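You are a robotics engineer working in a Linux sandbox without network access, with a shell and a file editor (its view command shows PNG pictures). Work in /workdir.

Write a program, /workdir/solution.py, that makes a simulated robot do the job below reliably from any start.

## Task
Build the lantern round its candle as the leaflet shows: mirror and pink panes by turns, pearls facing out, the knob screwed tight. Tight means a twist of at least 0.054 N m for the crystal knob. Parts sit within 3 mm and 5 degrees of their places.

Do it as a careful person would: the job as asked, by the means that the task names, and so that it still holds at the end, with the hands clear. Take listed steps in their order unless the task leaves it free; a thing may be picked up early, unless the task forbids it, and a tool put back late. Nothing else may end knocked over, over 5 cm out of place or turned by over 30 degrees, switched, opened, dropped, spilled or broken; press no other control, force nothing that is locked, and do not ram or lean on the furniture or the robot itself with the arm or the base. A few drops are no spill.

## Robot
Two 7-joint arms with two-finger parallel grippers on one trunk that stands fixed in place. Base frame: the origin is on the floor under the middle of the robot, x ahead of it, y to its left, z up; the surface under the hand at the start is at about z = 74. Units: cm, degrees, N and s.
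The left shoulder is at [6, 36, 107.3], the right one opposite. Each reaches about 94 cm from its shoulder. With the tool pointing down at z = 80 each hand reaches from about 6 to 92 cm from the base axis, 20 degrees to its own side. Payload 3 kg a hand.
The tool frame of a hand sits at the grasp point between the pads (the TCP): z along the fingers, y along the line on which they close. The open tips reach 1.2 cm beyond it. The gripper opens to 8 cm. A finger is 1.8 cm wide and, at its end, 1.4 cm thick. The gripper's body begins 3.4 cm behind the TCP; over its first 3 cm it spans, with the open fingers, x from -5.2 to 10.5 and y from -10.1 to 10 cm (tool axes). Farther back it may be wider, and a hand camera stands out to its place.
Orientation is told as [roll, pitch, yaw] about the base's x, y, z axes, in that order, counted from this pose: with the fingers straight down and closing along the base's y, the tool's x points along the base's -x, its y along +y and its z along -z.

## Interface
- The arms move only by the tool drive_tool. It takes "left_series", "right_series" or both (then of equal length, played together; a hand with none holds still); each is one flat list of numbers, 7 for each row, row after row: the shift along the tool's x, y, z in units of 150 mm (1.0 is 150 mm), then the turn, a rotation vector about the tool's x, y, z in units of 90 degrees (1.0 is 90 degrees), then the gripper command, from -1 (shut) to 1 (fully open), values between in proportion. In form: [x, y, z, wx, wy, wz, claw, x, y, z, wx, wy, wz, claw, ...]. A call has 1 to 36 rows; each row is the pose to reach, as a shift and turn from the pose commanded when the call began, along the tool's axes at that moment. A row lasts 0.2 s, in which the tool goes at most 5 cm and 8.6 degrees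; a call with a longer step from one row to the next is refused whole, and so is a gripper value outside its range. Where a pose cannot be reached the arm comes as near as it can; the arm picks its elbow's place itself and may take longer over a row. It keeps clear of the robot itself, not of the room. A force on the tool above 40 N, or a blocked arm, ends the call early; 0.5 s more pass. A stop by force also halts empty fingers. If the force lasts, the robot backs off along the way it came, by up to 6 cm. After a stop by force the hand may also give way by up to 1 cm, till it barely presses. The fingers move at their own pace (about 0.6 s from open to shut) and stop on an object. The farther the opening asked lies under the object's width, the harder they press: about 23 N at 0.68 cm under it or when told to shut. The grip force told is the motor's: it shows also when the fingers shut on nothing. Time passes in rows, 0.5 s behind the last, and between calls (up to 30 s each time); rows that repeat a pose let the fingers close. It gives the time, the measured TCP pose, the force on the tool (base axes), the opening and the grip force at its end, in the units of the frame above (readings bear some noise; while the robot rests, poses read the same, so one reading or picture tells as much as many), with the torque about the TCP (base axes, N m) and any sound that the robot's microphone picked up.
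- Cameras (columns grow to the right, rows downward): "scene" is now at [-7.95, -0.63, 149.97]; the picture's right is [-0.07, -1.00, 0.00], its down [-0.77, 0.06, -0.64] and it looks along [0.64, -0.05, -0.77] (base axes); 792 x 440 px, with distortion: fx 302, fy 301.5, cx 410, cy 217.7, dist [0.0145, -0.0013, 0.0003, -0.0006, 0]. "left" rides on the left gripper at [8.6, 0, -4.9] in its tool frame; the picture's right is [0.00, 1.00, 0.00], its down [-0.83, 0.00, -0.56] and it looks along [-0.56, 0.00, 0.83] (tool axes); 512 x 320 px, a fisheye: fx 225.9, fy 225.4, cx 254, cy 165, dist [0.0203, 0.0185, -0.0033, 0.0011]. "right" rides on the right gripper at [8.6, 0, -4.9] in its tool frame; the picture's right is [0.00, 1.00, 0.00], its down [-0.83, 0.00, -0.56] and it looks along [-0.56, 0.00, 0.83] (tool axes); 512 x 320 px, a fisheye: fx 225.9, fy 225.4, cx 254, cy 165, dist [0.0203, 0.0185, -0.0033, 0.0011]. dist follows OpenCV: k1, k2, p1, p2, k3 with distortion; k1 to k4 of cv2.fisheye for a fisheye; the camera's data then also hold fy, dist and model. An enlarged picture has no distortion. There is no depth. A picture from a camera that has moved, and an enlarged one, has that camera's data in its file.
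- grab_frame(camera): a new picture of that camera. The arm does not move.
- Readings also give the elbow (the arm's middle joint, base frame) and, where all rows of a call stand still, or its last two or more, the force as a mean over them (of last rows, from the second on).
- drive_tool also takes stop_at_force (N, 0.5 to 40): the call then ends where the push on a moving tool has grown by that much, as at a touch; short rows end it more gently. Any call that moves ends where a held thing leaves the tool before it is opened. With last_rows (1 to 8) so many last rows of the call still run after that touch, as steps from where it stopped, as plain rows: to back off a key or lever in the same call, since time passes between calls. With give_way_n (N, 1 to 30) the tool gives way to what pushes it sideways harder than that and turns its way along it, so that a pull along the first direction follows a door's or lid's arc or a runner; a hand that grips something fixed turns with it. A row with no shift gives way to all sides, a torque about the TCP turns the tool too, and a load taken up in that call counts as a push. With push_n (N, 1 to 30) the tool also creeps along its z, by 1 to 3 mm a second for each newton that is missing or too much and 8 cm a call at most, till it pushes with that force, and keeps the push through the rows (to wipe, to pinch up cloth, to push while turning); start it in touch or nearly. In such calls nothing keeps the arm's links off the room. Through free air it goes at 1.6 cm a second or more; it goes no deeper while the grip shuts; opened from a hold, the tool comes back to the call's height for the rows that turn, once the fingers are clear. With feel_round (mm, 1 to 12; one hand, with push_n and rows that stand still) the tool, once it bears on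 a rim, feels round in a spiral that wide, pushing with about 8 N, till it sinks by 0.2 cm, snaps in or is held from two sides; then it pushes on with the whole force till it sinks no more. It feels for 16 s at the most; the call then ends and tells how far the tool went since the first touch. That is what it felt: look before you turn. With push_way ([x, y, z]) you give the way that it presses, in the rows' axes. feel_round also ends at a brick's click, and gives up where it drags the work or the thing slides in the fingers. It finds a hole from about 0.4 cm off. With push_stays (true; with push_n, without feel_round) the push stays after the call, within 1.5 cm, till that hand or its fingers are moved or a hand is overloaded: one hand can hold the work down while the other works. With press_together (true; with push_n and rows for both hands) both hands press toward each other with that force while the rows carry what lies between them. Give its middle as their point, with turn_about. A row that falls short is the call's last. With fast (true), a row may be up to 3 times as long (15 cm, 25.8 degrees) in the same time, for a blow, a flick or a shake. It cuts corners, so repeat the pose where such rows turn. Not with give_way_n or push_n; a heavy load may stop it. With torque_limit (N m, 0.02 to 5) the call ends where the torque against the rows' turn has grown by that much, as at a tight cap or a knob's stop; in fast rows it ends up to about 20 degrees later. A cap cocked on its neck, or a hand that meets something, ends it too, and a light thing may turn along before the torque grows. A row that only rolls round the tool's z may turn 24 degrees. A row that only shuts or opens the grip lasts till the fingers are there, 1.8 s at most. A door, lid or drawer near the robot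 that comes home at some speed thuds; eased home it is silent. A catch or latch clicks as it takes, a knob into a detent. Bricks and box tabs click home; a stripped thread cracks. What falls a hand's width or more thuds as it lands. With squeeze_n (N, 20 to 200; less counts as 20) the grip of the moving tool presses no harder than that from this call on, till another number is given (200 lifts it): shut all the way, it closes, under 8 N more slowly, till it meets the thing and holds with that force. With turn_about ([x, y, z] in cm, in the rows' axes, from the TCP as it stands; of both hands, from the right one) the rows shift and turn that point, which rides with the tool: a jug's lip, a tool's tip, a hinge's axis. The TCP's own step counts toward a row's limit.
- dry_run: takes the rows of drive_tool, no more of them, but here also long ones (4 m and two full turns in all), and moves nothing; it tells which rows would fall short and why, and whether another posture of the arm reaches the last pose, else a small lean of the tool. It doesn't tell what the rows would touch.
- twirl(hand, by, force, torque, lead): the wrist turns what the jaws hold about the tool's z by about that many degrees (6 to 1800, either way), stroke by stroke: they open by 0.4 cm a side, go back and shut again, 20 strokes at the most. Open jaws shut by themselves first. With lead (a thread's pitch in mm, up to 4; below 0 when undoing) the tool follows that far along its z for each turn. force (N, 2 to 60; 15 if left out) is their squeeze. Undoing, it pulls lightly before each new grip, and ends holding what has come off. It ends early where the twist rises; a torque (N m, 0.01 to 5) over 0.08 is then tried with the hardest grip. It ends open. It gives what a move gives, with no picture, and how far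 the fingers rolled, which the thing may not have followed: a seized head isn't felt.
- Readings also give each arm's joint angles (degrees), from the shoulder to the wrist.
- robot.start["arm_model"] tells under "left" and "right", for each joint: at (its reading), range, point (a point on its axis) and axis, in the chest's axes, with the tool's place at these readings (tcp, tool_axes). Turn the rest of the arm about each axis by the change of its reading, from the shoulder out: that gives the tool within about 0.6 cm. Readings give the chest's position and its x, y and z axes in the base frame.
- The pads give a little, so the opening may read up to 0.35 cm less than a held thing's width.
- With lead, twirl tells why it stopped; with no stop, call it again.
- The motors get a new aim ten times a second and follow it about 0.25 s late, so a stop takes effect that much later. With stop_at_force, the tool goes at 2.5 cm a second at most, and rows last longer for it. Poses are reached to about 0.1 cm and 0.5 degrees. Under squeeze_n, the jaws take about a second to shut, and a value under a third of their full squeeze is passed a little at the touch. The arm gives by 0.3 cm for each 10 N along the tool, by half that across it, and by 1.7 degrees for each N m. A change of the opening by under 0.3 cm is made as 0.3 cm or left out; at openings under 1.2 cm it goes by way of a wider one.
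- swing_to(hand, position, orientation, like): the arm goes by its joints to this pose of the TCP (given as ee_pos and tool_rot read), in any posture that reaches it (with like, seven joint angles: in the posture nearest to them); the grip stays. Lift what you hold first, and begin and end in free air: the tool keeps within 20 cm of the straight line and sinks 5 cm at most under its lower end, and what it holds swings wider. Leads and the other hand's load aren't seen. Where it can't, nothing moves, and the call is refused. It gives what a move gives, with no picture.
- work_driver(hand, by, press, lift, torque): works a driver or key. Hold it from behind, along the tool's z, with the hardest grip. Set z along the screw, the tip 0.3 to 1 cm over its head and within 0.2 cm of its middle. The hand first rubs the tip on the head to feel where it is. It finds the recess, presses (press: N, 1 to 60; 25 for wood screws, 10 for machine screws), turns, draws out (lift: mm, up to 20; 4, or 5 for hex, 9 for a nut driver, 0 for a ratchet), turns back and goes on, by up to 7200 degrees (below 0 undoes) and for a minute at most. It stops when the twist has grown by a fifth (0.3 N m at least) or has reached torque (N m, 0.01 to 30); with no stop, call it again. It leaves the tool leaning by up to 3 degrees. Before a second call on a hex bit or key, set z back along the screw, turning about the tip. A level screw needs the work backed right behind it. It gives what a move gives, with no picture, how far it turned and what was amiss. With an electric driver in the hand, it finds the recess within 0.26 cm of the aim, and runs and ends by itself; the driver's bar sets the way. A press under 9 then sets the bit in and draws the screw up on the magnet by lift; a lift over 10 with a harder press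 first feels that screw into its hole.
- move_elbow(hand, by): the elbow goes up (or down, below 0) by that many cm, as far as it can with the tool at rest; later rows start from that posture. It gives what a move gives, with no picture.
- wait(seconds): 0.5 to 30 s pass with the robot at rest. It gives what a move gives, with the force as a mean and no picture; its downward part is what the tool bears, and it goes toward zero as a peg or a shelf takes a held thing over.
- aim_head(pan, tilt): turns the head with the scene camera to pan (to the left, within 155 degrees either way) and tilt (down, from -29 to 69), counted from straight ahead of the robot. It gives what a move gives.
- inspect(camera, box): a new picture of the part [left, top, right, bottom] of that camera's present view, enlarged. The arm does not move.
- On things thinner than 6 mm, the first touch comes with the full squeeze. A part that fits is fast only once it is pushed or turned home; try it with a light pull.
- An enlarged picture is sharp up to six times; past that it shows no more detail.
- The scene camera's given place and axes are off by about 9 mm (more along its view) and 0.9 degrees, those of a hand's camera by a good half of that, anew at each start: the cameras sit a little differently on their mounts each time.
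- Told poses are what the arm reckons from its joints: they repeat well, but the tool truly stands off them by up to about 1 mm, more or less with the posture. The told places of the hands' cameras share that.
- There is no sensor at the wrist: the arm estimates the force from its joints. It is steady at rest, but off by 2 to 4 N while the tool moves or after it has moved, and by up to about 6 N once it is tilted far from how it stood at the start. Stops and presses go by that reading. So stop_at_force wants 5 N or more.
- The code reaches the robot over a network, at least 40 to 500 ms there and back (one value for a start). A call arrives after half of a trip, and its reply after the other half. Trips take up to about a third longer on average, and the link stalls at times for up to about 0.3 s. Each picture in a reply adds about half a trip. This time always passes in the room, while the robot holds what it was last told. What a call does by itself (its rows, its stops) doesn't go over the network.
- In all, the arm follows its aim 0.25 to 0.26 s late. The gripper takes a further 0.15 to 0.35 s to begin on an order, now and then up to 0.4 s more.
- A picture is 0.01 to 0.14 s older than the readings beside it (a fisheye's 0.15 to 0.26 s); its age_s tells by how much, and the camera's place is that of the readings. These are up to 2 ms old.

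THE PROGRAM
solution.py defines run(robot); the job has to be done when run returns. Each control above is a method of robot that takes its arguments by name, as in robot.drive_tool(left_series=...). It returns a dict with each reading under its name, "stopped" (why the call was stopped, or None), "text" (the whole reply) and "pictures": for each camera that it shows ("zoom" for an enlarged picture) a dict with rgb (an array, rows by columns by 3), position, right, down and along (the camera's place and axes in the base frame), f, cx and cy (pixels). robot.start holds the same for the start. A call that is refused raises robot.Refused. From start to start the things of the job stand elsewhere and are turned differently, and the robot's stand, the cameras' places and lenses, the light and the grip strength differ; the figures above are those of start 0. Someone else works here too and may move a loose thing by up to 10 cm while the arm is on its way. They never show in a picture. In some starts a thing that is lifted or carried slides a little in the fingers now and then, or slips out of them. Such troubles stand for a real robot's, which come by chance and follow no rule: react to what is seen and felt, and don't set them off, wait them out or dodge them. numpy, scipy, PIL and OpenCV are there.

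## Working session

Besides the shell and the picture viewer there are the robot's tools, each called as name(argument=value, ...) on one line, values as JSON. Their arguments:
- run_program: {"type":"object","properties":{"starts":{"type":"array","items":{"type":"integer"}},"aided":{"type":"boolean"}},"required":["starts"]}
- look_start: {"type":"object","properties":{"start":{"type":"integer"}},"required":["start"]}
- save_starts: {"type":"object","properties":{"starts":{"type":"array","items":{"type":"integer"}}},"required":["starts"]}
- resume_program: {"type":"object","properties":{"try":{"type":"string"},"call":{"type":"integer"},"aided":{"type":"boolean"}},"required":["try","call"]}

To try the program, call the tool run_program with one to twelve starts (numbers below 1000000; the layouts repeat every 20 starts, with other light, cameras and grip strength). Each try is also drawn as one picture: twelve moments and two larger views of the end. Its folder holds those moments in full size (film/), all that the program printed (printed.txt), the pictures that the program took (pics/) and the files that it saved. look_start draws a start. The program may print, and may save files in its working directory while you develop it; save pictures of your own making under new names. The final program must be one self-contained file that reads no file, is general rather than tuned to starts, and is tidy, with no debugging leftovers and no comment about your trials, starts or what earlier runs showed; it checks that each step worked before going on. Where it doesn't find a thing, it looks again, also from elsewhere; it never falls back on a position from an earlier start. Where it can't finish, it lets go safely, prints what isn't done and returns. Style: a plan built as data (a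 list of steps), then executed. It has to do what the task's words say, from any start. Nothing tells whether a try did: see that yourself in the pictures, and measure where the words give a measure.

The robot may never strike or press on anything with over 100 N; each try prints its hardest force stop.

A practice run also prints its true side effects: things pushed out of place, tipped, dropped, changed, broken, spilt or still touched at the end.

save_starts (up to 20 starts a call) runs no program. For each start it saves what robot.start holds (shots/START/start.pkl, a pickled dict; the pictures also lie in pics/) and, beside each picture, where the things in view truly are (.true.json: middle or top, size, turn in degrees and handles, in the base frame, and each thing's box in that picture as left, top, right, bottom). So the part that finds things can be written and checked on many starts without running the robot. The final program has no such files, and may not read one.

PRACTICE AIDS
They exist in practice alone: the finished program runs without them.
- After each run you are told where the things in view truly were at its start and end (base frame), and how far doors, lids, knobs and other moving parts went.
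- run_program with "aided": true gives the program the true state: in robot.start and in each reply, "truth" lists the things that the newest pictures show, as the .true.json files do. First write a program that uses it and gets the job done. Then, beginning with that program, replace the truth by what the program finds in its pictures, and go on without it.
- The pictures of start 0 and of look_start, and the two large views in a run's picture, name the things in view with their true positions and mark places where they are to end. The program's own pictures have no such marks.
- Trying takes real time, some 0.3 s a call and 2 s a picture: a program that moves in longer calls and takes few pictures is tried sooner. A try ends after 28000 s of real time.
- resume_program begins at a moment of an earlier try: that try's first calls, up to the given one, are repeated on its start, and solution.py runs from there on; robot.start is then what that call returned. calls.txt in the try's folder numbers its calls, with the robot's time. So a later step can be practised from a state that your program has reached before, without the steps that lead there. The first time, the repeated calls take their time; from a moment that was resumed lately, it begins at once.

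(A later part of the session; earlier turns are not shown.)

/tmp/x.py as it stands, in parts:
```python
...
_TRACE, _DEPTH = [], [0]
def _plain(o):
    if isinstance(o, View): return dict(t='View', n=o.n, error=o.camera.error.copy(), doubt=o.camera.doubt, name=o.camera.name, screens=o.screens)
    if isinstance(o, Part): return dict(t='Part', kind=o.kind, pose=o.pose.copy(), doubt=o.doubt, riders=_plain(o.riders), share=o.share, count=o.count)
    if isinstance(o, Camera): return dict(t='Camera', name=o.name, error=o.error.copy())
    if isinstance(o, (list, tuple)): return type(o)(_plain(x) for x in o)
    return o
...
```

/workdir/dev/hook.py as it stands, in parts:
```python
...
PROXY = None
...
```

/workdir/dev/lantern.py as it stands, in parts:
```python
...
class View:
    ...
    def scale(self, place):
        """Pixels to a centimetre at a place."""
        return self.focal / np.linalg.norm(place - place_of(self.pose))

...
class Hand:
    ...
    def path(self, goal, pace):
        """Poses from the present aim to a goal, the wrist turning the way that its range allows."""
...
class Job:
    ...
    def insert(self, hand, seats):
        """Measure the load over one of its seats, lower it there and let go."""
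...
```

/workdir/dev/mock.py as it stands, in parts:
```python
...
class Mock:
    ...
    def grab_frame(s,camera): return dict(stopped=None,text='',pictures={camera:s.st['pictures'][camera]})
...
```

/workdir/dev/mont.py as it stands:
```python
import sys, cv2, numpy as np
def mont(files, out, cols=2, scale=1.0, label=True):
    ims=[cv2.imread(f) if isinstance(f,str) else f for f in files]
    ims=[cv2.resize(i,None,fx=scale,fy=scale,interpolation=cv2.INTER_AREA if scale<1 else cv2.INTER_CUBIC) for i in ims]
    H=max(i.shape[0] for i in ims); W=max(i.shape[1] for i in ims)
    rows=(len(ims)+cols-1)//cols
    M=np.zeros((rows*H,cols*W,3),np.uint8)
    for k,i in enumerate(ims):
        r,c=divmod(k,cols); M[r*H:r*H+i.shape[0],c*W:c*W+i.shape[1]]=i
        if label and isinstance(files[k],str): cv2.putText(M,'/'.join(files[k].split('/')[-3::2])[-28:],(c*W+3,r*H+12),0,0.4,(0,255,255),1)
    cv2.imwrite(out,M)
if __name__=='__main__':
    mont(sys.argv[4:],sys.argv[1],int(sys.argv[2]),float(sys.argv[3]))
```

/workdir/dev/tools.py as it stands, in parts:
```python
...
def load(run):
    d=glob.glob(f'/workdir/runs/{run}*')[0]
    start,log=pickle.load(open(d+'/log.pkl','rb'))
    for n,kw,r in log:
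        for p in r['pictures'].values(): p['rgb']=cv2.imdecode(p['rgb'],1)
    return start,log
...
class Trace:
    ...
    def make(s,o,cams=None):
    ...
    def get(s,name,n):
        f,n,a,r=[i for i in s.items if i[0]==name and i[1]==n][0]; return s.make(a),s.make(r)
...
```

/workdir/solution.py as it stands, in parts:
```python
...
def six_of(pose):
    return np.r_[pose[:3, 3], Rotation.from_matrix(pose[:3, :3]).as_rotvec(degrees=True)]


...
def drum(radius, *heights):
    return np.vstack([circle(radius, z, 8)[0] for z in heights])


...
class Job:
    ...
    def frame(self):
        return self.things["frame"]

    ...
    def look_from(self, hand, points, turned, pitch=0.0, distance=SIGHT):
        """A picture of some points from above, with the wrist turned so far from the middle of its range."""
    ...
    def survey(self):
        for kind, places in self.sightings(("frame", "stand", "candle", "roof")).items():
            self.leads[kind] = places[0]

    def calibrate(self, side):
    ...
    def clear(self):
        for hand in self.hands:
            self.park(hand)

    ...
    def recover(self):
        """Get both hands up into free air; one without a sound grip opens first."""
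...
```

```bash
cd /workdir; cat build.sh; cat dev/x_resume.py; cat dev/tools.py; cat dev/trace.py
```

```text
#!/bin/bash
# ./build.sh            -> final solution.py ;  ./build.sh dev [extra.py] -> with logging hook
cd /workdir
cat src/*.py > dev/lantern.py
if [ "$1" = dev ]; then cat dev/lantern.py $2 dev/hook.py > solution.py; else cp dev/lantern.py solution.py; fi
python3 -m py_compile solution.py && wc -l solution.py
def run(robot):
    st = dict(robot.start); st['pictures'] = {c: robot.grab_frame(camera=c)['pictures'][c] for c in ('left', 'right')}
    st['arm_model'] = {'left': {'point': [[6, 36, 0]]}, 'right': {'point': [[6, -36, 0]]}}; st['chest position'] = [0, 0, 107.29]
    robot.start = st
    job = Job(robot); h = job.hands[1]; h.posture = [5.9, 6.7, 4.6, 110.5, -0.6, 62.8, 10.8]
    print(h.reading('joint angles'), h.reading('ee_pos'), h.reading('elbow'))
    h.travel(h.home, job.cruise, leeway=5)
    print(h.reading('joint angles'), h.reading('ee_pos'), h.reading('elbow'))
    job.park(h)
    print(h.reading('joint angles'), h.reading('ee_pos'), h.reading('elbow'), job.link.readings['text'][:300])
    mat = Part('mat', np.eye(4)); job.leads['mat'] = np.array([41.7, -32.7, 75])
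    for hand in job.hands: hand.camera.doubt = 0
    print(job.examine('mat', job.leads['mat']), job.things)
import sys,pickle,glob,time; sys.path.insert(0,'/workdir/dev')
import numpy as np, cv2
from lantern import *
from mont import mont
np.set_printoptions(precision=2,suppress=True,linewidth=170)
def load(run):
    d=glob.glob(f'/workdir/runs/{run}*')[0]
    start,log=pickle.load(open(d+'/log.pkl','rb'))
    for n,kw,r in log:
        for p in r['pictures'].values(): p['rgb']=cv2.imdecode(p['rgb'],1)
    return start,log
def overlay(view,items,s=1.0,text=''):
    im=cv2.resize(view.rgb[...,::-1],None,fx=s,fy=s,interpolation=cv2.INTER_CUBIC if s>=1 else cv2.INTER_AREA)
    for k,(shape,pose) in enumerate(items):
        for a in view.pixels(view.outline(shape,pose)[1]):
            if np.abs(a).max()<5000: cv2.circle(im,(int(((a[0]+.5)*s-.5)*16),int(((a[1]+.5)*s-.5)*16)),13,[(0,0,255),(0,255,0),(255,0,0),(255,0,255)][k%4],-1,cv2.LINE_AA,4)
    cv2.putText(im,text,(3,13),0,.45,(0,255,255),1)
    return im
def tpose(truth,name):
    o=[o for o in truth if name in o['name']][0]; return o

class Trace:
    def __init__(s,run):
        s.dir=glob.glob(f'/workdir/runs/{run}*')[0]
        s.start,s.log=pickle.load(open(s.dir+'/log.pkl','rb')); s.items=pickle.load(open(s.dir+'/trace.pkl','rb'))
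    def pic(s,n):
        p=dict(s.log[n-1][2]['pictures']['zoom']); p['rgb']=cv2.imdecode(p['rgb'],1); return p
    def make(s,o,cams=None):
        cams={} if cams is None else cams
        if isinstance(o,dict) and o.get('t')=='View':
            if o['name'] not in cams:
                c=cams[o['name']]=Camera(o['name'],s.start['pictures'][o['name']]); c.error=o['error'].copy(); c.doubt=o['doubt']
            v=View(s.pic(o['n']),cams[o['name']],o['screens']); v.n=o['n']; return v
        if isinstance(o,dict) and o.get('t')=='Camera':
            c=cams[o['name']]=Camera(o['name'],s.start['pictures'][o['name']]); c.error=o['error'].copy(); return c
        if isinstance(o,dict) and o.get('t')=='Part': return Part(o['kind'],o['pose'].copy(),o['doubt'],s.make(o['riders']),o['share'],o['count'])
        if isinstance(o,(list,tuple)): return type(o)(s.make(x,cams) for x in o)
        return o
    def calls(s,name): return [n for f,n,a,r in s.items if f==name]
    def get(s,name,n):
        f,n,a,r=[i for i in s.items if i[0]==name and i[1]==n][0]; return s.make(a),s.make(r)
    def truth(s,n):
        for k in range(n,0,-1):
            if s.log[k-1][2].get('truth'): return s.log[k-1][2]['truth']
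_src=open('/workdir/dev/trace.py').read(); exec(_src[_src.index('_NAMES ='):_src.index('def _say')])
def say(p,truth):
    e=_err(p,truth); return f'{p.kind} {p.share:.2f}/{p.count}'+(f' err {e[0][0]:.2f} {e[0][1]:.2f} {e[0][2]:.2f} yaw {e[1]:.1f} tilt {e[2]:.1f}/{e[3]}' if e else '')
err=_err


# ================= development trace
_TRACE, _DEPTH = [], [0]
def _plain(o):
    if isinstance(o, View): return dict(t='View', n=o.n, error=o.camera.error.copy(), doubt=o.camera.doubt, name=o.camera.name, screens=o.screens)
    if isinstance(o, Part): return dict(t='Part', kind=o.kind, pose=o.pose.copy(), doubt=o.doubt, riders=_plain(o.riders), share=o.share, count=o.count)
    if isinstance(o, Camera): return dict(t='Camera', name=o.name, error=o.error.copy())
    if isinstance(o, (list, tuple)): return type(o)(_plain(x) for x in o)
    return o
_vi = View.__init__
def _view_init(self, *a, **k):
    _vi(self, *a, **k); self.n = PROXY.n
View.__init__ = _view_init
_NAMES = {'mat': 'roof stand', 'frame': 'lantern frame', 'stand': 'pane stand', 'candle': 'pillar candle', 'roof': 'lantern roof', 'knob': 'crystal knob', 'mirror pane': 'mirror pane', 'pink pane': 'pink pane', 'fallen candle': 'pillar candle', 'fallen mirror pane': 'mirror pane', 'fallen pink pane': 'pink pane'}
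_MID = {'mat': (0, 0, 0.9), 'frame': (0, 0, 5), 'stand': (0, 0, 1.3), 'candle': (0, 0, 0.775), 'fallen candle': (0, 0, 0.775), 'fallen mirror pane': (0, 0, 0), 'fallen pink pane': (0, 0, 0), 'roof': (0, 0, 1.05), 'knob': (0, 0, -0.49), 'mirror pane': (0, -0.19, 0), 'pink pane': (0, -0.19, 0)}
def _err(p, truth):
    c = [o for o in truth or () if o['name'] == _NAMES[p.kind]]
    if not c: return None
    m = carry(p.pose, _MID[p.kind]); o = min(c, key=lambda o: np.linalg.norm(m - o['centre']))
    yaw = heading(p.pose[:, 0]) - o['yaw']
    if p.kind == 'knob': yaw = heading(p.pose[:, 2]) - o['yaw'] - 180 if o['tilt'] > 45 else 0
    yaw = 0 if 'candle' in p.kind else wrap(yaw, {'frame': 60, 'roof': 60, 'stand': 180, 'mat': 180}.get(p.kind, 360))
    return m - o['centre'], yaw, tilt_of(p.pose), o['tilt']
def _say(p):
    if p is None: return 'None'
    s = f'{p.kind} {p.share:.2f}/{p.count}'
    e = _err(p, PROXY.truth)
    return s + (f' err {e[0][0]:.2f} {e[0][1]:.2f} {e[0][2]:.2f} yaw {e[1]:.1f} tilt {e[2]:.1f}/{e[3]}' if e else f' at {p.place}')
def _traced(name):
    f = globals()[name]
    def g(*a, **k):
        if _DEPTH[0]: return f(*a, **k)
        args = _plain(a); _DEPTH[0] += 1; t0 = _time.process_time()
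        try: r = f(*a, **k)
        finally: _DEPTH[0] -= 1
        _TRACE.append((name, PROXY.n, args, _plain(r)))
        if name == 'scan': text = a[1] + ' ' + ' '.join(f'{s:.2f}@{p[0, 3]:.0f},{p[1, 3]:.0f}' for s, p in sorted(r, key=lambda i: -i[0])[:3])
        elif name == 'read_slot': text = f'{a[2]} ' + (_say(r.carried(a[1].pose)) if r else 'empty')
        elif name == 'measure_camera': text = f'{six_of(r[0])} {_say(Part("frame", r[1]))} discord {r[2]:.1f}'
        else: text = ' | '.join(_say(p) for p in (r if isinstance(r, list) else [r]))
        print(f'   [{PROXY.n}] {name} {_time.process_time() - t0:.1f}s: {text}')
        return r
    globals()[name] = g
for _n in ('scan', 'identify', 'home_in', 'fit_pair', 'read_slot', 'measure_camera'): _traced(_n)
_feel = Hand.feel
def _feel2(self, goal, enough, **k):
    n = PROXY.n; r = _feel(self, goal, enough, **k)
    print(f'   [{PROXY.n}] feel {self.side} x{PROXY.n - n} short {r:.2f} (enough {enough:.2f}) at {place_of(self.tool)} t {self.link.readings["time_s"]}'); return r
Hand.feel = _feel2
```

```bash
cd /workdir && grep -i "held thing left\|not held as\|slid in" runs/0{13,14,15,17,23,26,27,28,29,33}*/out.txt runs/0{29,33}*/printed.txt 2>/dev/null | cut -c1-140 | sed 's/runs\///' | head -50; cat dev/slips.py | head -40; cat dev/hook.py; cat dev/x_drop.py | head -70
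```

```text
015_start50/out.txt:   [151] stopped: stopped in row 6 (left hand): the held thing left the tool; the commanded pose is now the measure
015_start50/out.txt:  slide a mirror pane into side 5: the left hand did not get to [55. -6. 98.]: stopped in row 6 (left hand): the he
015_start50/out.txt:  the mirror pane is not held as it should be
015_start52/out.txt:   [157] stopped: stopped in row 8 (left hand): the held thing left the tool; the commanded pose is now the measure
015_start52/out.txt:  slide a mirror pane into side 5: the left hand did not get to [ 54. -21.  98.]: stopped in row 8 (left hand): the
015_start52/out.txt:  the mirror pane is not held as it should be
015_start57/out.txt:  set the knob on the stud: the knob is not held as it should be
017_start81/out.txt:   [75] stopped: stopped in row 4 (right hand): the held thing left the tool; the commanded pose is now the measure
017_start81/out.txt:  stand the candle in the ring: the right hand did not get to [ 50. -23.  98.]: stopped in row 4 (right hand): the 
017_start81/out.txt:  the candle is not held as it should be
017_start81/out.txt:  slide a mirror pane into side 1: the mirror pane slid in the fingers and is back in its slot
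017_start81/out.txt:   [455] stopped: stopped in row 1 (right hand): the held thing left the tool; the commanded pose is now the measur
017_start81/out.txt:  set the knob on the stud: the right hand did not get to [ 51. -23.  83.]: stopped in row 1 (right hand): the held
017_start81/out.txt:  the knob is not held as it should be
023_start102/out.txt:   [323] stopped: stopped in row 1 (right hand): the held thing left the tool; the commanded pose is now the measu
023_start102/out.txt:  put the roof on: the right hand did not get to [ 57. -36.  98.]: stopped in row 1 (right hand): the held thing l
023_start102/out.txt:  the roof is not held as it should be
023_start106/out.txt:   [390] stopped: stopped in row 2 (right hand): the held thing left the tool; the commanded pose is now the measu
023_start106/out.txt:  set the knob on the stud: the right hand did not get to [ 53. -12.  80.]: stopped in row 2 (right hand): the hel
023_start106/out.txt:  the knob is not held as it should be
026_start128/out.txt:  slide a mirror pane into side 5: the mirror pane is not held as it should be
027_start126/out.txt:   [77] stopped: stopped in row 4 (right hand): the held thing left the tool; the commanded pose is now the measur
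027_start126/out.txt:  stand the candle in the ring: the right hand did not get to [ 53. -12.  98.]: stopped in row 4 (right hand): the
027_start126/out.txt:  the candle is not held as it should be
027_start126/out.txt:   [214] stopped: stopped in row 2 (left hand): the held thing left the tool; the commanded pose is now the measur
027_start126/out.txt:  slide a mirror pane into side 3: the left hand did not get to [51. 39. 87.]: stopped in row 2 (left hand): the h
027_start126/out.txt:  the mirror pane is not held as it should be
027_start126/out.txt:  slide a pink pane into side 0: the pink pane slid in the fingers and is back in its slot
027_start126/out.txt:   [348] stopped: stopped in row 11 (left hand): the held thing left the tool; the commanded pose is now the measu
027_start126/out.txt:  slide a pink pane into side 2: the left hand did not get to [69. 12. 98.]: stopped in row 11 (left hand): the he
027_start126/out.txt:  the pink pane is not held as it should be
028_start169/out.txt:  slide a mirror pane into side 5: the mirror pane slid in the fingers and is back in its slot
029_start181/printed.txt:  slide a pink pane into side 4: the left hand did not get to [48. 14. 87.]: stopped in row 2 (left hand): the
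029_start181/printed.txt:  the pink pane is not held as it should be
029_start181/printed.txt:  slide a pink pane into side 4: the pink pane slid in the fingers and is back in its slot
033_start184/printed.txt:  put the roof on: the right hand did not get to [ 58. -17.  98.]: stopped in row 4 (right hand): the held thi
033_start184/printed.txt:  the roof is not held as it should be
import sys,os; sys.path.insert(0,'/workdir/dev')
from tools import *
from track import toolpose
exp={'pillar candle':2.1,'mirror pane':4.3,'pink pane':4.3,'lantern roof':2.5,'crystal knob':.6}
picks=0
for d in sorted(x for p in sys.argv[1].split(',') for x in glob.glob(f'/workdir/runs/{p}*') if os.path.exists(x+'/log.pkl')):
    st,log=pickle.load(open(d+'/log.pkl','rb')); last=st; held={}; t0={}; out=[]
    for i,(n,kw,r) in enumerate(log):
        if 'left_ee_pos' not in r or not r.get('truth') or n=='twirl': continue
        tr=r['truth']
        for s in ('left','right'):
            t=toolpose(r,s); shut=r[s+'_finger_force']>8
            if shut and r[s+'_opening']>0.1:
                o=min([o for o in tr if o['name'] in exp],key=lambda o:np.linalg.norm(carry(np.linalg.inv(t),o['centre'])-[0,0,exp[o['name']]]))
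                rel=carry(np.linalg.inv(t),o['centre'])
                if s not in held: t0[s]=(r['time_s'],t[2,3]); picks+=1
                elif held[s][0]==o['name'] and rel[2]-held[s][1][2]>0.2: out.append(f"  [{i+1}] slide {o['name']} {held[s][1][2]:.2f}->{rel[2]:.2f} dt {held[s][2]-t0[s][0]:.1f}..{r['time_s']-t0[s][0]:.1f} up {held[s][3]-t0[s][1]:.1f}..{t[2,3]-t0[s][1]:.1f}")
                held[s]=(o['name'],rel,r['time_s'],t[2,3])
            elif s in held:
                if kw.get(s+'_series',[0]*7)[6]<-.99 or s+'_series' not in kw: out.append(f"  [{i+1}] LOST {held[s][0]} dt {held[s][2]-t0[s][0]:.1f}..{r['time_s']-t0[s][0]:.1f} up {held[s][3]-t0[s][1]:.1f}..{t[2,3]-t0[s][1]:.1f}")
                del held[s]
    if out: print(os.path.basename(d)); print('\n'.join(out[:12]))
print('picks',picks)


# ================= development hook
import pickle as _pickle, time as _time, traceback as _tb
_run = run
_LOG = []
class _Proxy:
    def __init__(s, r): s._r = r; s.start = r.start; s.Refused = r.Refused; s.n = 0; s.truth = r.start.get('truth')
    def __getattr__(s, name):
        f = getattr(s._r, name)
        def g(**kw):
            s.n += 1
            r = f(**kw)
            q = {k: v for k, v in r.items() if k != 'pictures'}
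            q['pictures'] = {c: {k: (cv2.imencode('.png', v)[1] if k == 'rgb' else v) for k, v in p.items()} for c, p in r.get('pictures', {}).items()}
            _LOG.append((name, kw, q))
            if r.get('truth'): s.truth = r['truth']
            if r.get('stopped') and 'as much as was asked' not in r['stopped']: print(f'   [{s.n}] stopped:', r['stopped'])
            extra = [l for l in r.get('text', '').split('\n') if l and not l.startswith(('time_s', 'left_', 'right_', 'chest', 'head pan', 'left joints allow', 'right joints allow', 'taken')) and 'an f, cx' not in l and 'mean' not in l and 'so far' not in l and l != r.get('stopped')]
            if extra and name != 'dry_run': print(f'   [{s.n}] {name}:', ' | '.join(extra)[:400])
            return r
        return g
PROXY = None
def run(robot):
    global PROXY
    np.set_printoptions(precision=2, suppress=True, linewidth=170)
    PROXY = _Proxy(robot)
    import sys; _out = sys.stdout; sys.stdout = open('out.txt', 'w', buffering=1)
    try:
        _run(PROXY)
    except Exception:
        print(_tb.format_exc())
    finally:
        _pickle.dump((dict(robot.start), _LOG), open('log.pkl', 'wb')); _pickle.dump(globals().get('_TRACE'), open('trace.pkl', 'wb'))


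# ================= experiment: open the fingers on the usual way, once in each step, to practise the recovery
_insert, _perform, _PENDING = Job.insert, perform, [False]
def _insert2(job, hand, seats):
    if _PENDING[0]:
        _PENDING[0] = False
        rng = np.random.default_rng(int(abs(job.frame.place[0]) * 1000) + PROXY.n)
        goal = lifted(min((job.frame.pose @ seat @ np.linalg.inv(hand.load.pose) for seat in seats), key=hand.strain), job.cruise)
        if rng.random() < 0.75:
            hand.move(lifted(hand.aim, job.cruise), leeway=5); poses = hand.path(goal, 4.0); k = rng.integers(len(poses)); phase = 'cross'
        else:
            poses = hand.path(lifted(hand.aim, job.cruise), 4.0); k = rng.integers(len(poses)); phase = 'rise'
        if hand.load.kind == 'candle':
            hand.move(lifted(hand.aim, job.cruise), leeway=5); poses = hand.path(goal, 4.0); k = 0; phase = 'early'
        n = len(poses); poses = (poses + poses[-1:] * 3)[:min(k + 4, 20)]; k = min(k, 16)
        rows = np.array(hand.series(poses)[hand.side + '_series']).reshape(-1, 7); rows[k:, 6] = (hand.opening + 0.9) / 4 - 1
        hand.link.call('drive_tool', **{hand.side + '_series': [float(x) for x in rows.ravel()]})
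        hand.aim = hand.tool; hand.link.call('wait', seconds=1); hand.fingers(0)
        S = job.things.get('stand')
        print('DROP', phase, k, n, 'from', place_of(hand.tool), [(o['centre'], o['yaw'], o['tilt']) for o in PROXY.truth or () if o['name'] == _NAMES[hand.load.kind] and (o['tilt'] > 4 or 'pane' not in o['name'])])
        raise Trouble('let fall for practice')
    return _insert(job, hand, seats)
Job.insert = _insert2
def perform(job, step):
    _PENDING[0] = any(word in step.text for word in DROP) and step not in _DROPPED
    _DROPPED.append(step)
    return _perform(job, step)
_DROPPED = []
_perform2 = perform
def perform(job, step):
    if not _perform2(job, replace(step, tries=3)):
        print('FAILED', step.text); job.give_up(); job.fitter = None
        if 'pane' in step.text: raise SystemError('stop here')
    return True
_places = Job.places_to_look
Job.places_to_look = lambda job, name: __import__('itertools').islice(_places(job, name), 3)
```

```bash
cd /workdir; ls runs/033_start184/pics | sed -n 1,6p; cat runs/033_start184/pics/1187_zoom.json; python3 dev/mont.py m.png 2 1 runs/033_start184/pics/{1187,1145,703,653}_zoom.png; python3 -c "
import cv2; print(cv2.imread('m.png').shape)"
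```

```text
000_left.json
000_left.png
000_right.json
000_right.png
000_scene.json
000_scene.png
{"position": [48.66, -9.31, 110.05], "right": [0.3044, 0.9526, -0.0014], "down": [0.7885, -0.2511, 0.5615], "along": [0.5346, -0.1719, -0.8275], "f": 818.3, "cx": 259.9, "cy": 371.8, "age_s": 0.225}(1024, 1024, 3)
```

View /workdir/m.png

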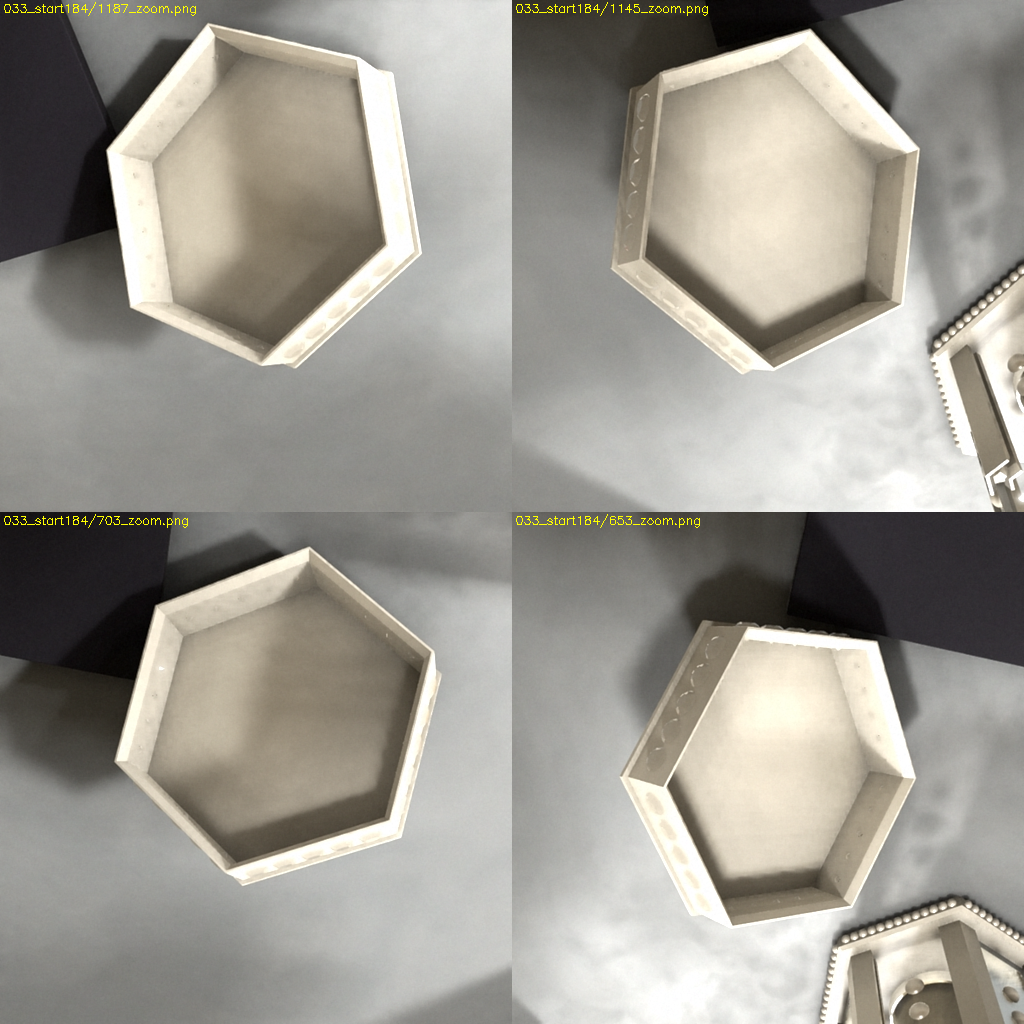

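```bash
cd /workdir && cat > dev/x_roofpics.py <<'EOF'


def run(robot):
    st = dict(robot.start); st['pictures'] = {c: robot.grab_frame(camera=c)['pictures'][c] for c in ('left', 'right')}
    st['arm_model'] = {'left': {'point': [[6, 36, 0]]}, 'right': {'point': [[6, -36, 0]]}}; st['chest position'] = [0, 0, 107.29]
    robot.start = st
    job = Job(robot)
    job.hands[0].posture = [14.8, -11.5, 6.6, 134.9, 1.6, 56.6, 20.4]; job.hands[1].posture = [5.9, 6.7, 4.6, 110.5, -0.6, 62.8, 10.8]
    job.recover(); job.survey(); print(job.leads)
    job.calibrate('right'); job.calibrate('left')
    print('STATE', repr(([six_of(h.camera.error).tolist() for h in job.hands], job.level, six_of(job.frame.pose).tolist(), {k: v.tolist() for k, v in job.leads.items()})))
    roof = [o for o in PROXY.truth if 'lantern roof' in o['name']]; print(roof)
    hand = job.hands[1]; c = np.array([61.8, -12.2, 77.1]); views = []
    for turned, pitch, d in ((70, 0, 35), (-20, 0, 35), (70, -20, 26), (0, -20, 26), (-70, -20, 26), (130, -20, 26), (-130, -10, 26), (30, 15, 26)):
        try:
            views.append(job.look_from(hand, c + drum(8, -3, 7), turned, pitch, d))
        except Trouble as t: print(t); job.recover()
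    _TRACE.append(('views', PROXY.n, _plain(views), PROXY.truth))
    job.clear()
EOF
cat dev/trace.py dev/x_roofpics.py > /tmp/x.py; ./build.sh dev /tmp/x.py
```

```text
1810 solution.py
```

resume_program(try="033_start184", call=345, aided=true)

```text
start 184: the program ran to its end; ended at 802 s after 98 calls; force stops 0; side effects: none; picture: runs/034_start184/film.png
truly, at the start (base frame, cm): lantern frame middle [48.7, 1.0, 79.0], turned 96.0 degrees; pillar candle middle [44.3, -23.8, 79.3], turned 17.0 degrees; mirror pane middle [52.9, 26.8, 79.9], turned -72.0 degrees; pink pane middle [55.3, 19.2, 79.9], turned -72.0 degrees; mirror pane middle [47.2, 25.0, 79.9], turned -72.0 degrees; pink pane middle [49.6, 17.4, 79.9], turned -72.0 degrees; mirror pane middle [41.5, 23.2, 79.9], turned -72.0 degrees; pink pane middle [43.9, 15.6, 79.9], turned -72.0 degrees; lantern roof middle [58.3, -17.5, 78.5], turned 35.0 degrees; crystal knob middle [41.6, -33.7, 76.2], turned -33.0 degrees; lantern leaflet middle [78.6, 30.7, 87.3], turned -88.0 degrees; pane stand middle [48.6, 21.3, 75.3], turned -72.0 degrees; roof stand middle [49.5, -27.0, 74.9], turned -90.0 degrees
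truly, at the end (base frame, cm): lantern frame middle [48.7, 1.0, 79.0], turned 96.0 degrees; pillar candle middle [48.7, 1.1, 79.5], turned 52.0 degrees; mirror pane middle [53.7, 1.5, 80.5], turned 96.0 degrees; pink pane middle [51.6, -3.0, 80.5], turned 36.0 degrees; mirror pane middle [46.6, -3.5, 80.5], turned -24.0 degrees; pink pane middle [50.7, 5.6, 80.5], turned 156.0 degrees; mirror pane middle [45.8, 5.1, 80.5], turned -144.0 degrees; pink pane middle [43.7, 0.5, 80.5], turned -84.0 degrees; lantern roof middle [61.8, -12.2, 77.1], turned -59.0 degrees; crystal knob middle [41.6, -33.7, 76.2], turned -33.0 degrees; roof stand middle [49.5, -27.0, 74.9], turned -90.0 degrees; pane stand middle [48.6, 21.3, 75.3], turned -72.0 degrees
```

```bash
cd /workdir && cut -c1-900 runs/034_start184/out.txt | tail -12; cat > dev/roofgeo.py <<'EOF'
import sys; sys.path.insert(0,'/workdir/dev')
from tools import *
T=Trace('034_start184'); item=[i for i in T.items if i[0]=='views'][0]; views=T.make(item[2])
for k,v in enumerate(views): cv2.imwrite(f'/tmp/rv{k}.png',v.rgb[...,::-1]); print(v.rgb.shape, v.scale(np.array([61.8,-12.2,77.1])))
EOF
python3 dev/roofgeo.py; python3 dev/mont.py m.png 3 1 /tmp/rv{0..7}.png
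```

```text
   [33] home_in 0.5s: frame 0.69/488 err -0.16 0.39 0.63 yaw -0.6 tilt 0.4/0
   [33] measure_camera 0.0s: [ 0.07 -0.3   0.38  0.1   0.59 -0.38] frame 0.00/0 err -0.08 0.04 0.16 yaw -0.0 tilt 0.0/0 discord 0.9
   [38] scan 0.5s: frame 0.32@49,1 0.25@50,1 0.18@53,0
   [41] identify 0.8s: frame 0.79/480 err 0.31 -0.08 0.49 yaw -0.6 tilt 0.6/0
   [44] home_in 0.5s: frame 0.76/520 err 0.05 -0.02 0.60 yaw -0.6 tilt 0.6/0
   [47] home_in 0.5s: frame 0.69/491 err 0.13 -0.26 0.45 yaw -0.6 tilt 0.5/0
   [51] home_in 0.5s: frame 0.69/457 err -0.22 -0.12 0.53 yaw -0.6 tilt 0.4/0
   [54] home_in 0.5s: frame 0.75/504 err -0.12 -0.45 0.31 yaw -0.6 tilt 0.4/0
   [57] home_in 0.5s: frame 0.74/521 err -0.58 0.02 0.42 yaw -0.6 tilt 0.6/0
   [57] measure_camera 0.1s: [ 0.02 -0.26  0.08  0.44  0.16 -0.36] frame 0.00/0 err -0.14 0.06 0.16 yaw -0.2 tilt 0.0/0 discord 1.6
STATE ([[0.016744910364341076, -0.2626391055481599, 0.08057433164774881, 0.4392750956126189, 0.1559814953021032, -0.3615849091984974], [0.07093592269690889, -0.304685152515318, 0.379625810491615, 0.10169790988947976, 0.589654265944184, -0.37653395860720135]], np.float64(74.15707418781447), [48.55548043328787, 1.0567911883388874, 74.15707418781447, 0.0, 0.0, -84.22753174589819], {'frame': [47.0, 1.0, 74.0], 'stand': [47.0, 21.111111111111118, 74.0], 'candle': [48.375, 0.75, 77.575], 'roof': [79.5, 15.5, 77.4]})
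[{'name': 'lantern roof', 'centre': [61.8, -12.2, 77.1], 'size': [13.6, 11.8, 7.7], 'yaw': -59.0, 'tilt': 138, 'foot_top_z': [70.3, 83.9]}]Traceback (most recent call last):
  File "/workdir/dev/roofgeo.py", line 3, in <module>
    T=Trace('034_start184'); item=[i for i in T.items if i[0]=='views'][0]; views=T.make(item[2])
                                                                                  ~~~~~~^^^^^^^^^
  File "/workdir/dev/tools.py", line 37, in make
    if isinstance(o,(list,tuple)): return type(o)(s.make(x,cams) for x in o)
                                          ~~~~~~~^^^^^^^^^^^^^^^^^^^^^^^^^^^
  File "/workdir/dev/tools.py", line 37, in <genexpr>
    if isinstance(o,(list,tuple)): return type(o)(s.make(x,cams) for x in o)
                                                  ~~~~~~^^^^^^^^
  File "/workdir/dev/tools.py", line 32, in make
    c=cams[o['name']]=Camera(o['name'],s.start['pictures'][o['name']]); c.error=o['error'].copy(); c.doubt=o['doubt']
                                       ~~~~~~~~~~~~~~~~~~~^^^^^^^^^^^
KeyError: 'right'
[ WARN:0@0.007] global loadsave.cpp:275 findDecoder imread_('/tmp/rv0.png'): can't open/read file: check file path/integrity
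[ WARN:0@0.007] global loadsave.cpp:275 findDecoder imread_('/tmp/rv1.png'): can't open/read file: check file path/integrity
[ WARN:0@0.007] global loadsave.cpp:275 findDecoder imread_('/tmp/rv2.png'): can't open/read file: check file path/integrity
[ WARN:0@0.007] global loadsave.cpp:275 findDecoder imread_('/tmp/rv3.png'): can't open/read file: check file path/integrity
[ WARN:0@0.007] global loadsave.cpp:275 findDecoder imread_('/tmp/rv4.png'): can't open/read file: check file path/integrity
[ WARN:0@0.007] global loadsave.cpp:275 findDecoder imread_('/tmp/rv5.png'): can't open/read file: check file path/integrity
[ WARN:0@0.007] global loadsave.cpp:275 findDecoder imread_('/tmp/rv6.png'): can't open/read file: check file path/integrity
[ WARN:0@0.007] global loadsave.cpp:275 findDecoder imread_('/tmp/rv7.png'): can't open/read file: check file path/integrity
Traceback (most recent call last):
  File "/workdir/dev/mont.py", line 13, in <module>
    mont(sys.argv[4:],sys.argv[1],int(sys.argv[2]),float(sys.argv[3]))
    ~~~~^^^^^^^^^^^^^^^^^^^^^^^^^^^^^^^^^^^^^^^^^^^^^^^^^^^^^^^^^^^^^^
  File "/workdir/dev/mont.py", line 4, in mont
    ims=[cv2.resize(i,None,fx=scale,fy=scale,interpolation=cv2.INTER_AREA if scale<1 else cv2.INTER_CUBIC) for i in ims]
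         ~~~~~~~~~~^^^^^^^^^^^^^^^^^^^^^^^^^^^^^^^^^^^^^^^^^^^^^^^^^^^^^^^^^^^^^^^^^^^^^^^^^^^^^^^^^^^^^^^
cv2.error: OpenCV(4.12.0) /io/opencv/modules/imgproc/src/resize.cpp:4208: error: (-215:Assertion failed) !ssize.empty() in function 'resize'
```

View /workdir/m.png

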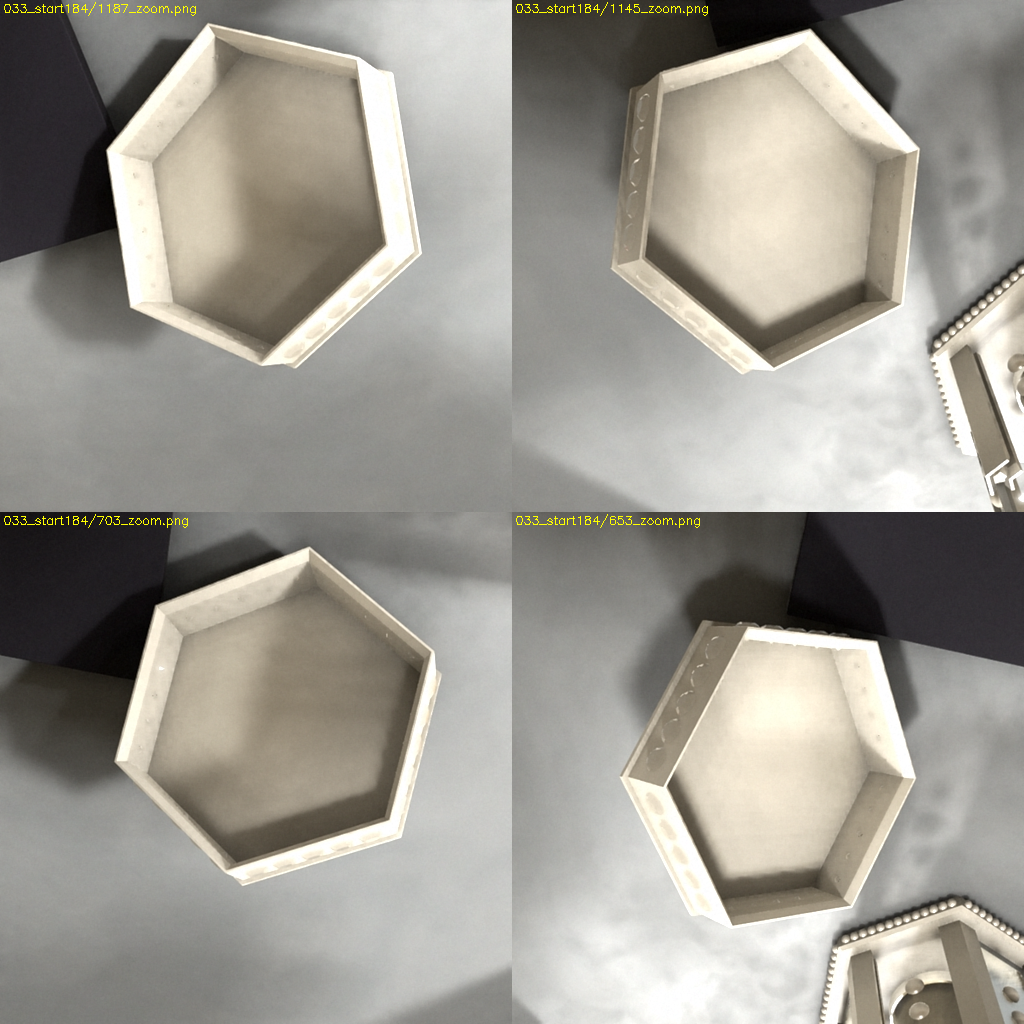

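```bash
cd /workdir && python3 - <<'EOF'
p='dev/tools.py'; s=open(p).read()
s=s.replace("s.items=pickle.load(open(s.dir+'/trace.pkl','rb'))\n","s.items=pickle.load(open(s.dir+'/trace.pkl','rb'))\n        if 'right' not in s.start.get('pictures',{}): s.start['pictures']={c:dict(p,rgb=cv2.imdecode(p['rgb'],1)) for n,kw,r in s.log[:2] for c,p in r['pictures'].items()}\n")
open(p,'w').write(s)
EOF
python3 dev/roofgeo.py; python3 dev/mont.py m.png 3 1 /tmp/rv{0..7}.png
```

```text
(512, 512, 3) 24.979634832629017
(512, 512, 3) 24.75829168955587
(512, 512, 3) 24.22552721478481
(512, 512, 3) 23.697611859612806
(512, 512, 3) 24.343235331416945
(512, 512, 3) 23.655302657999567
(512, 512, 3) 23.25475074260587
(512, 512, 3) 22.392104230373963
```

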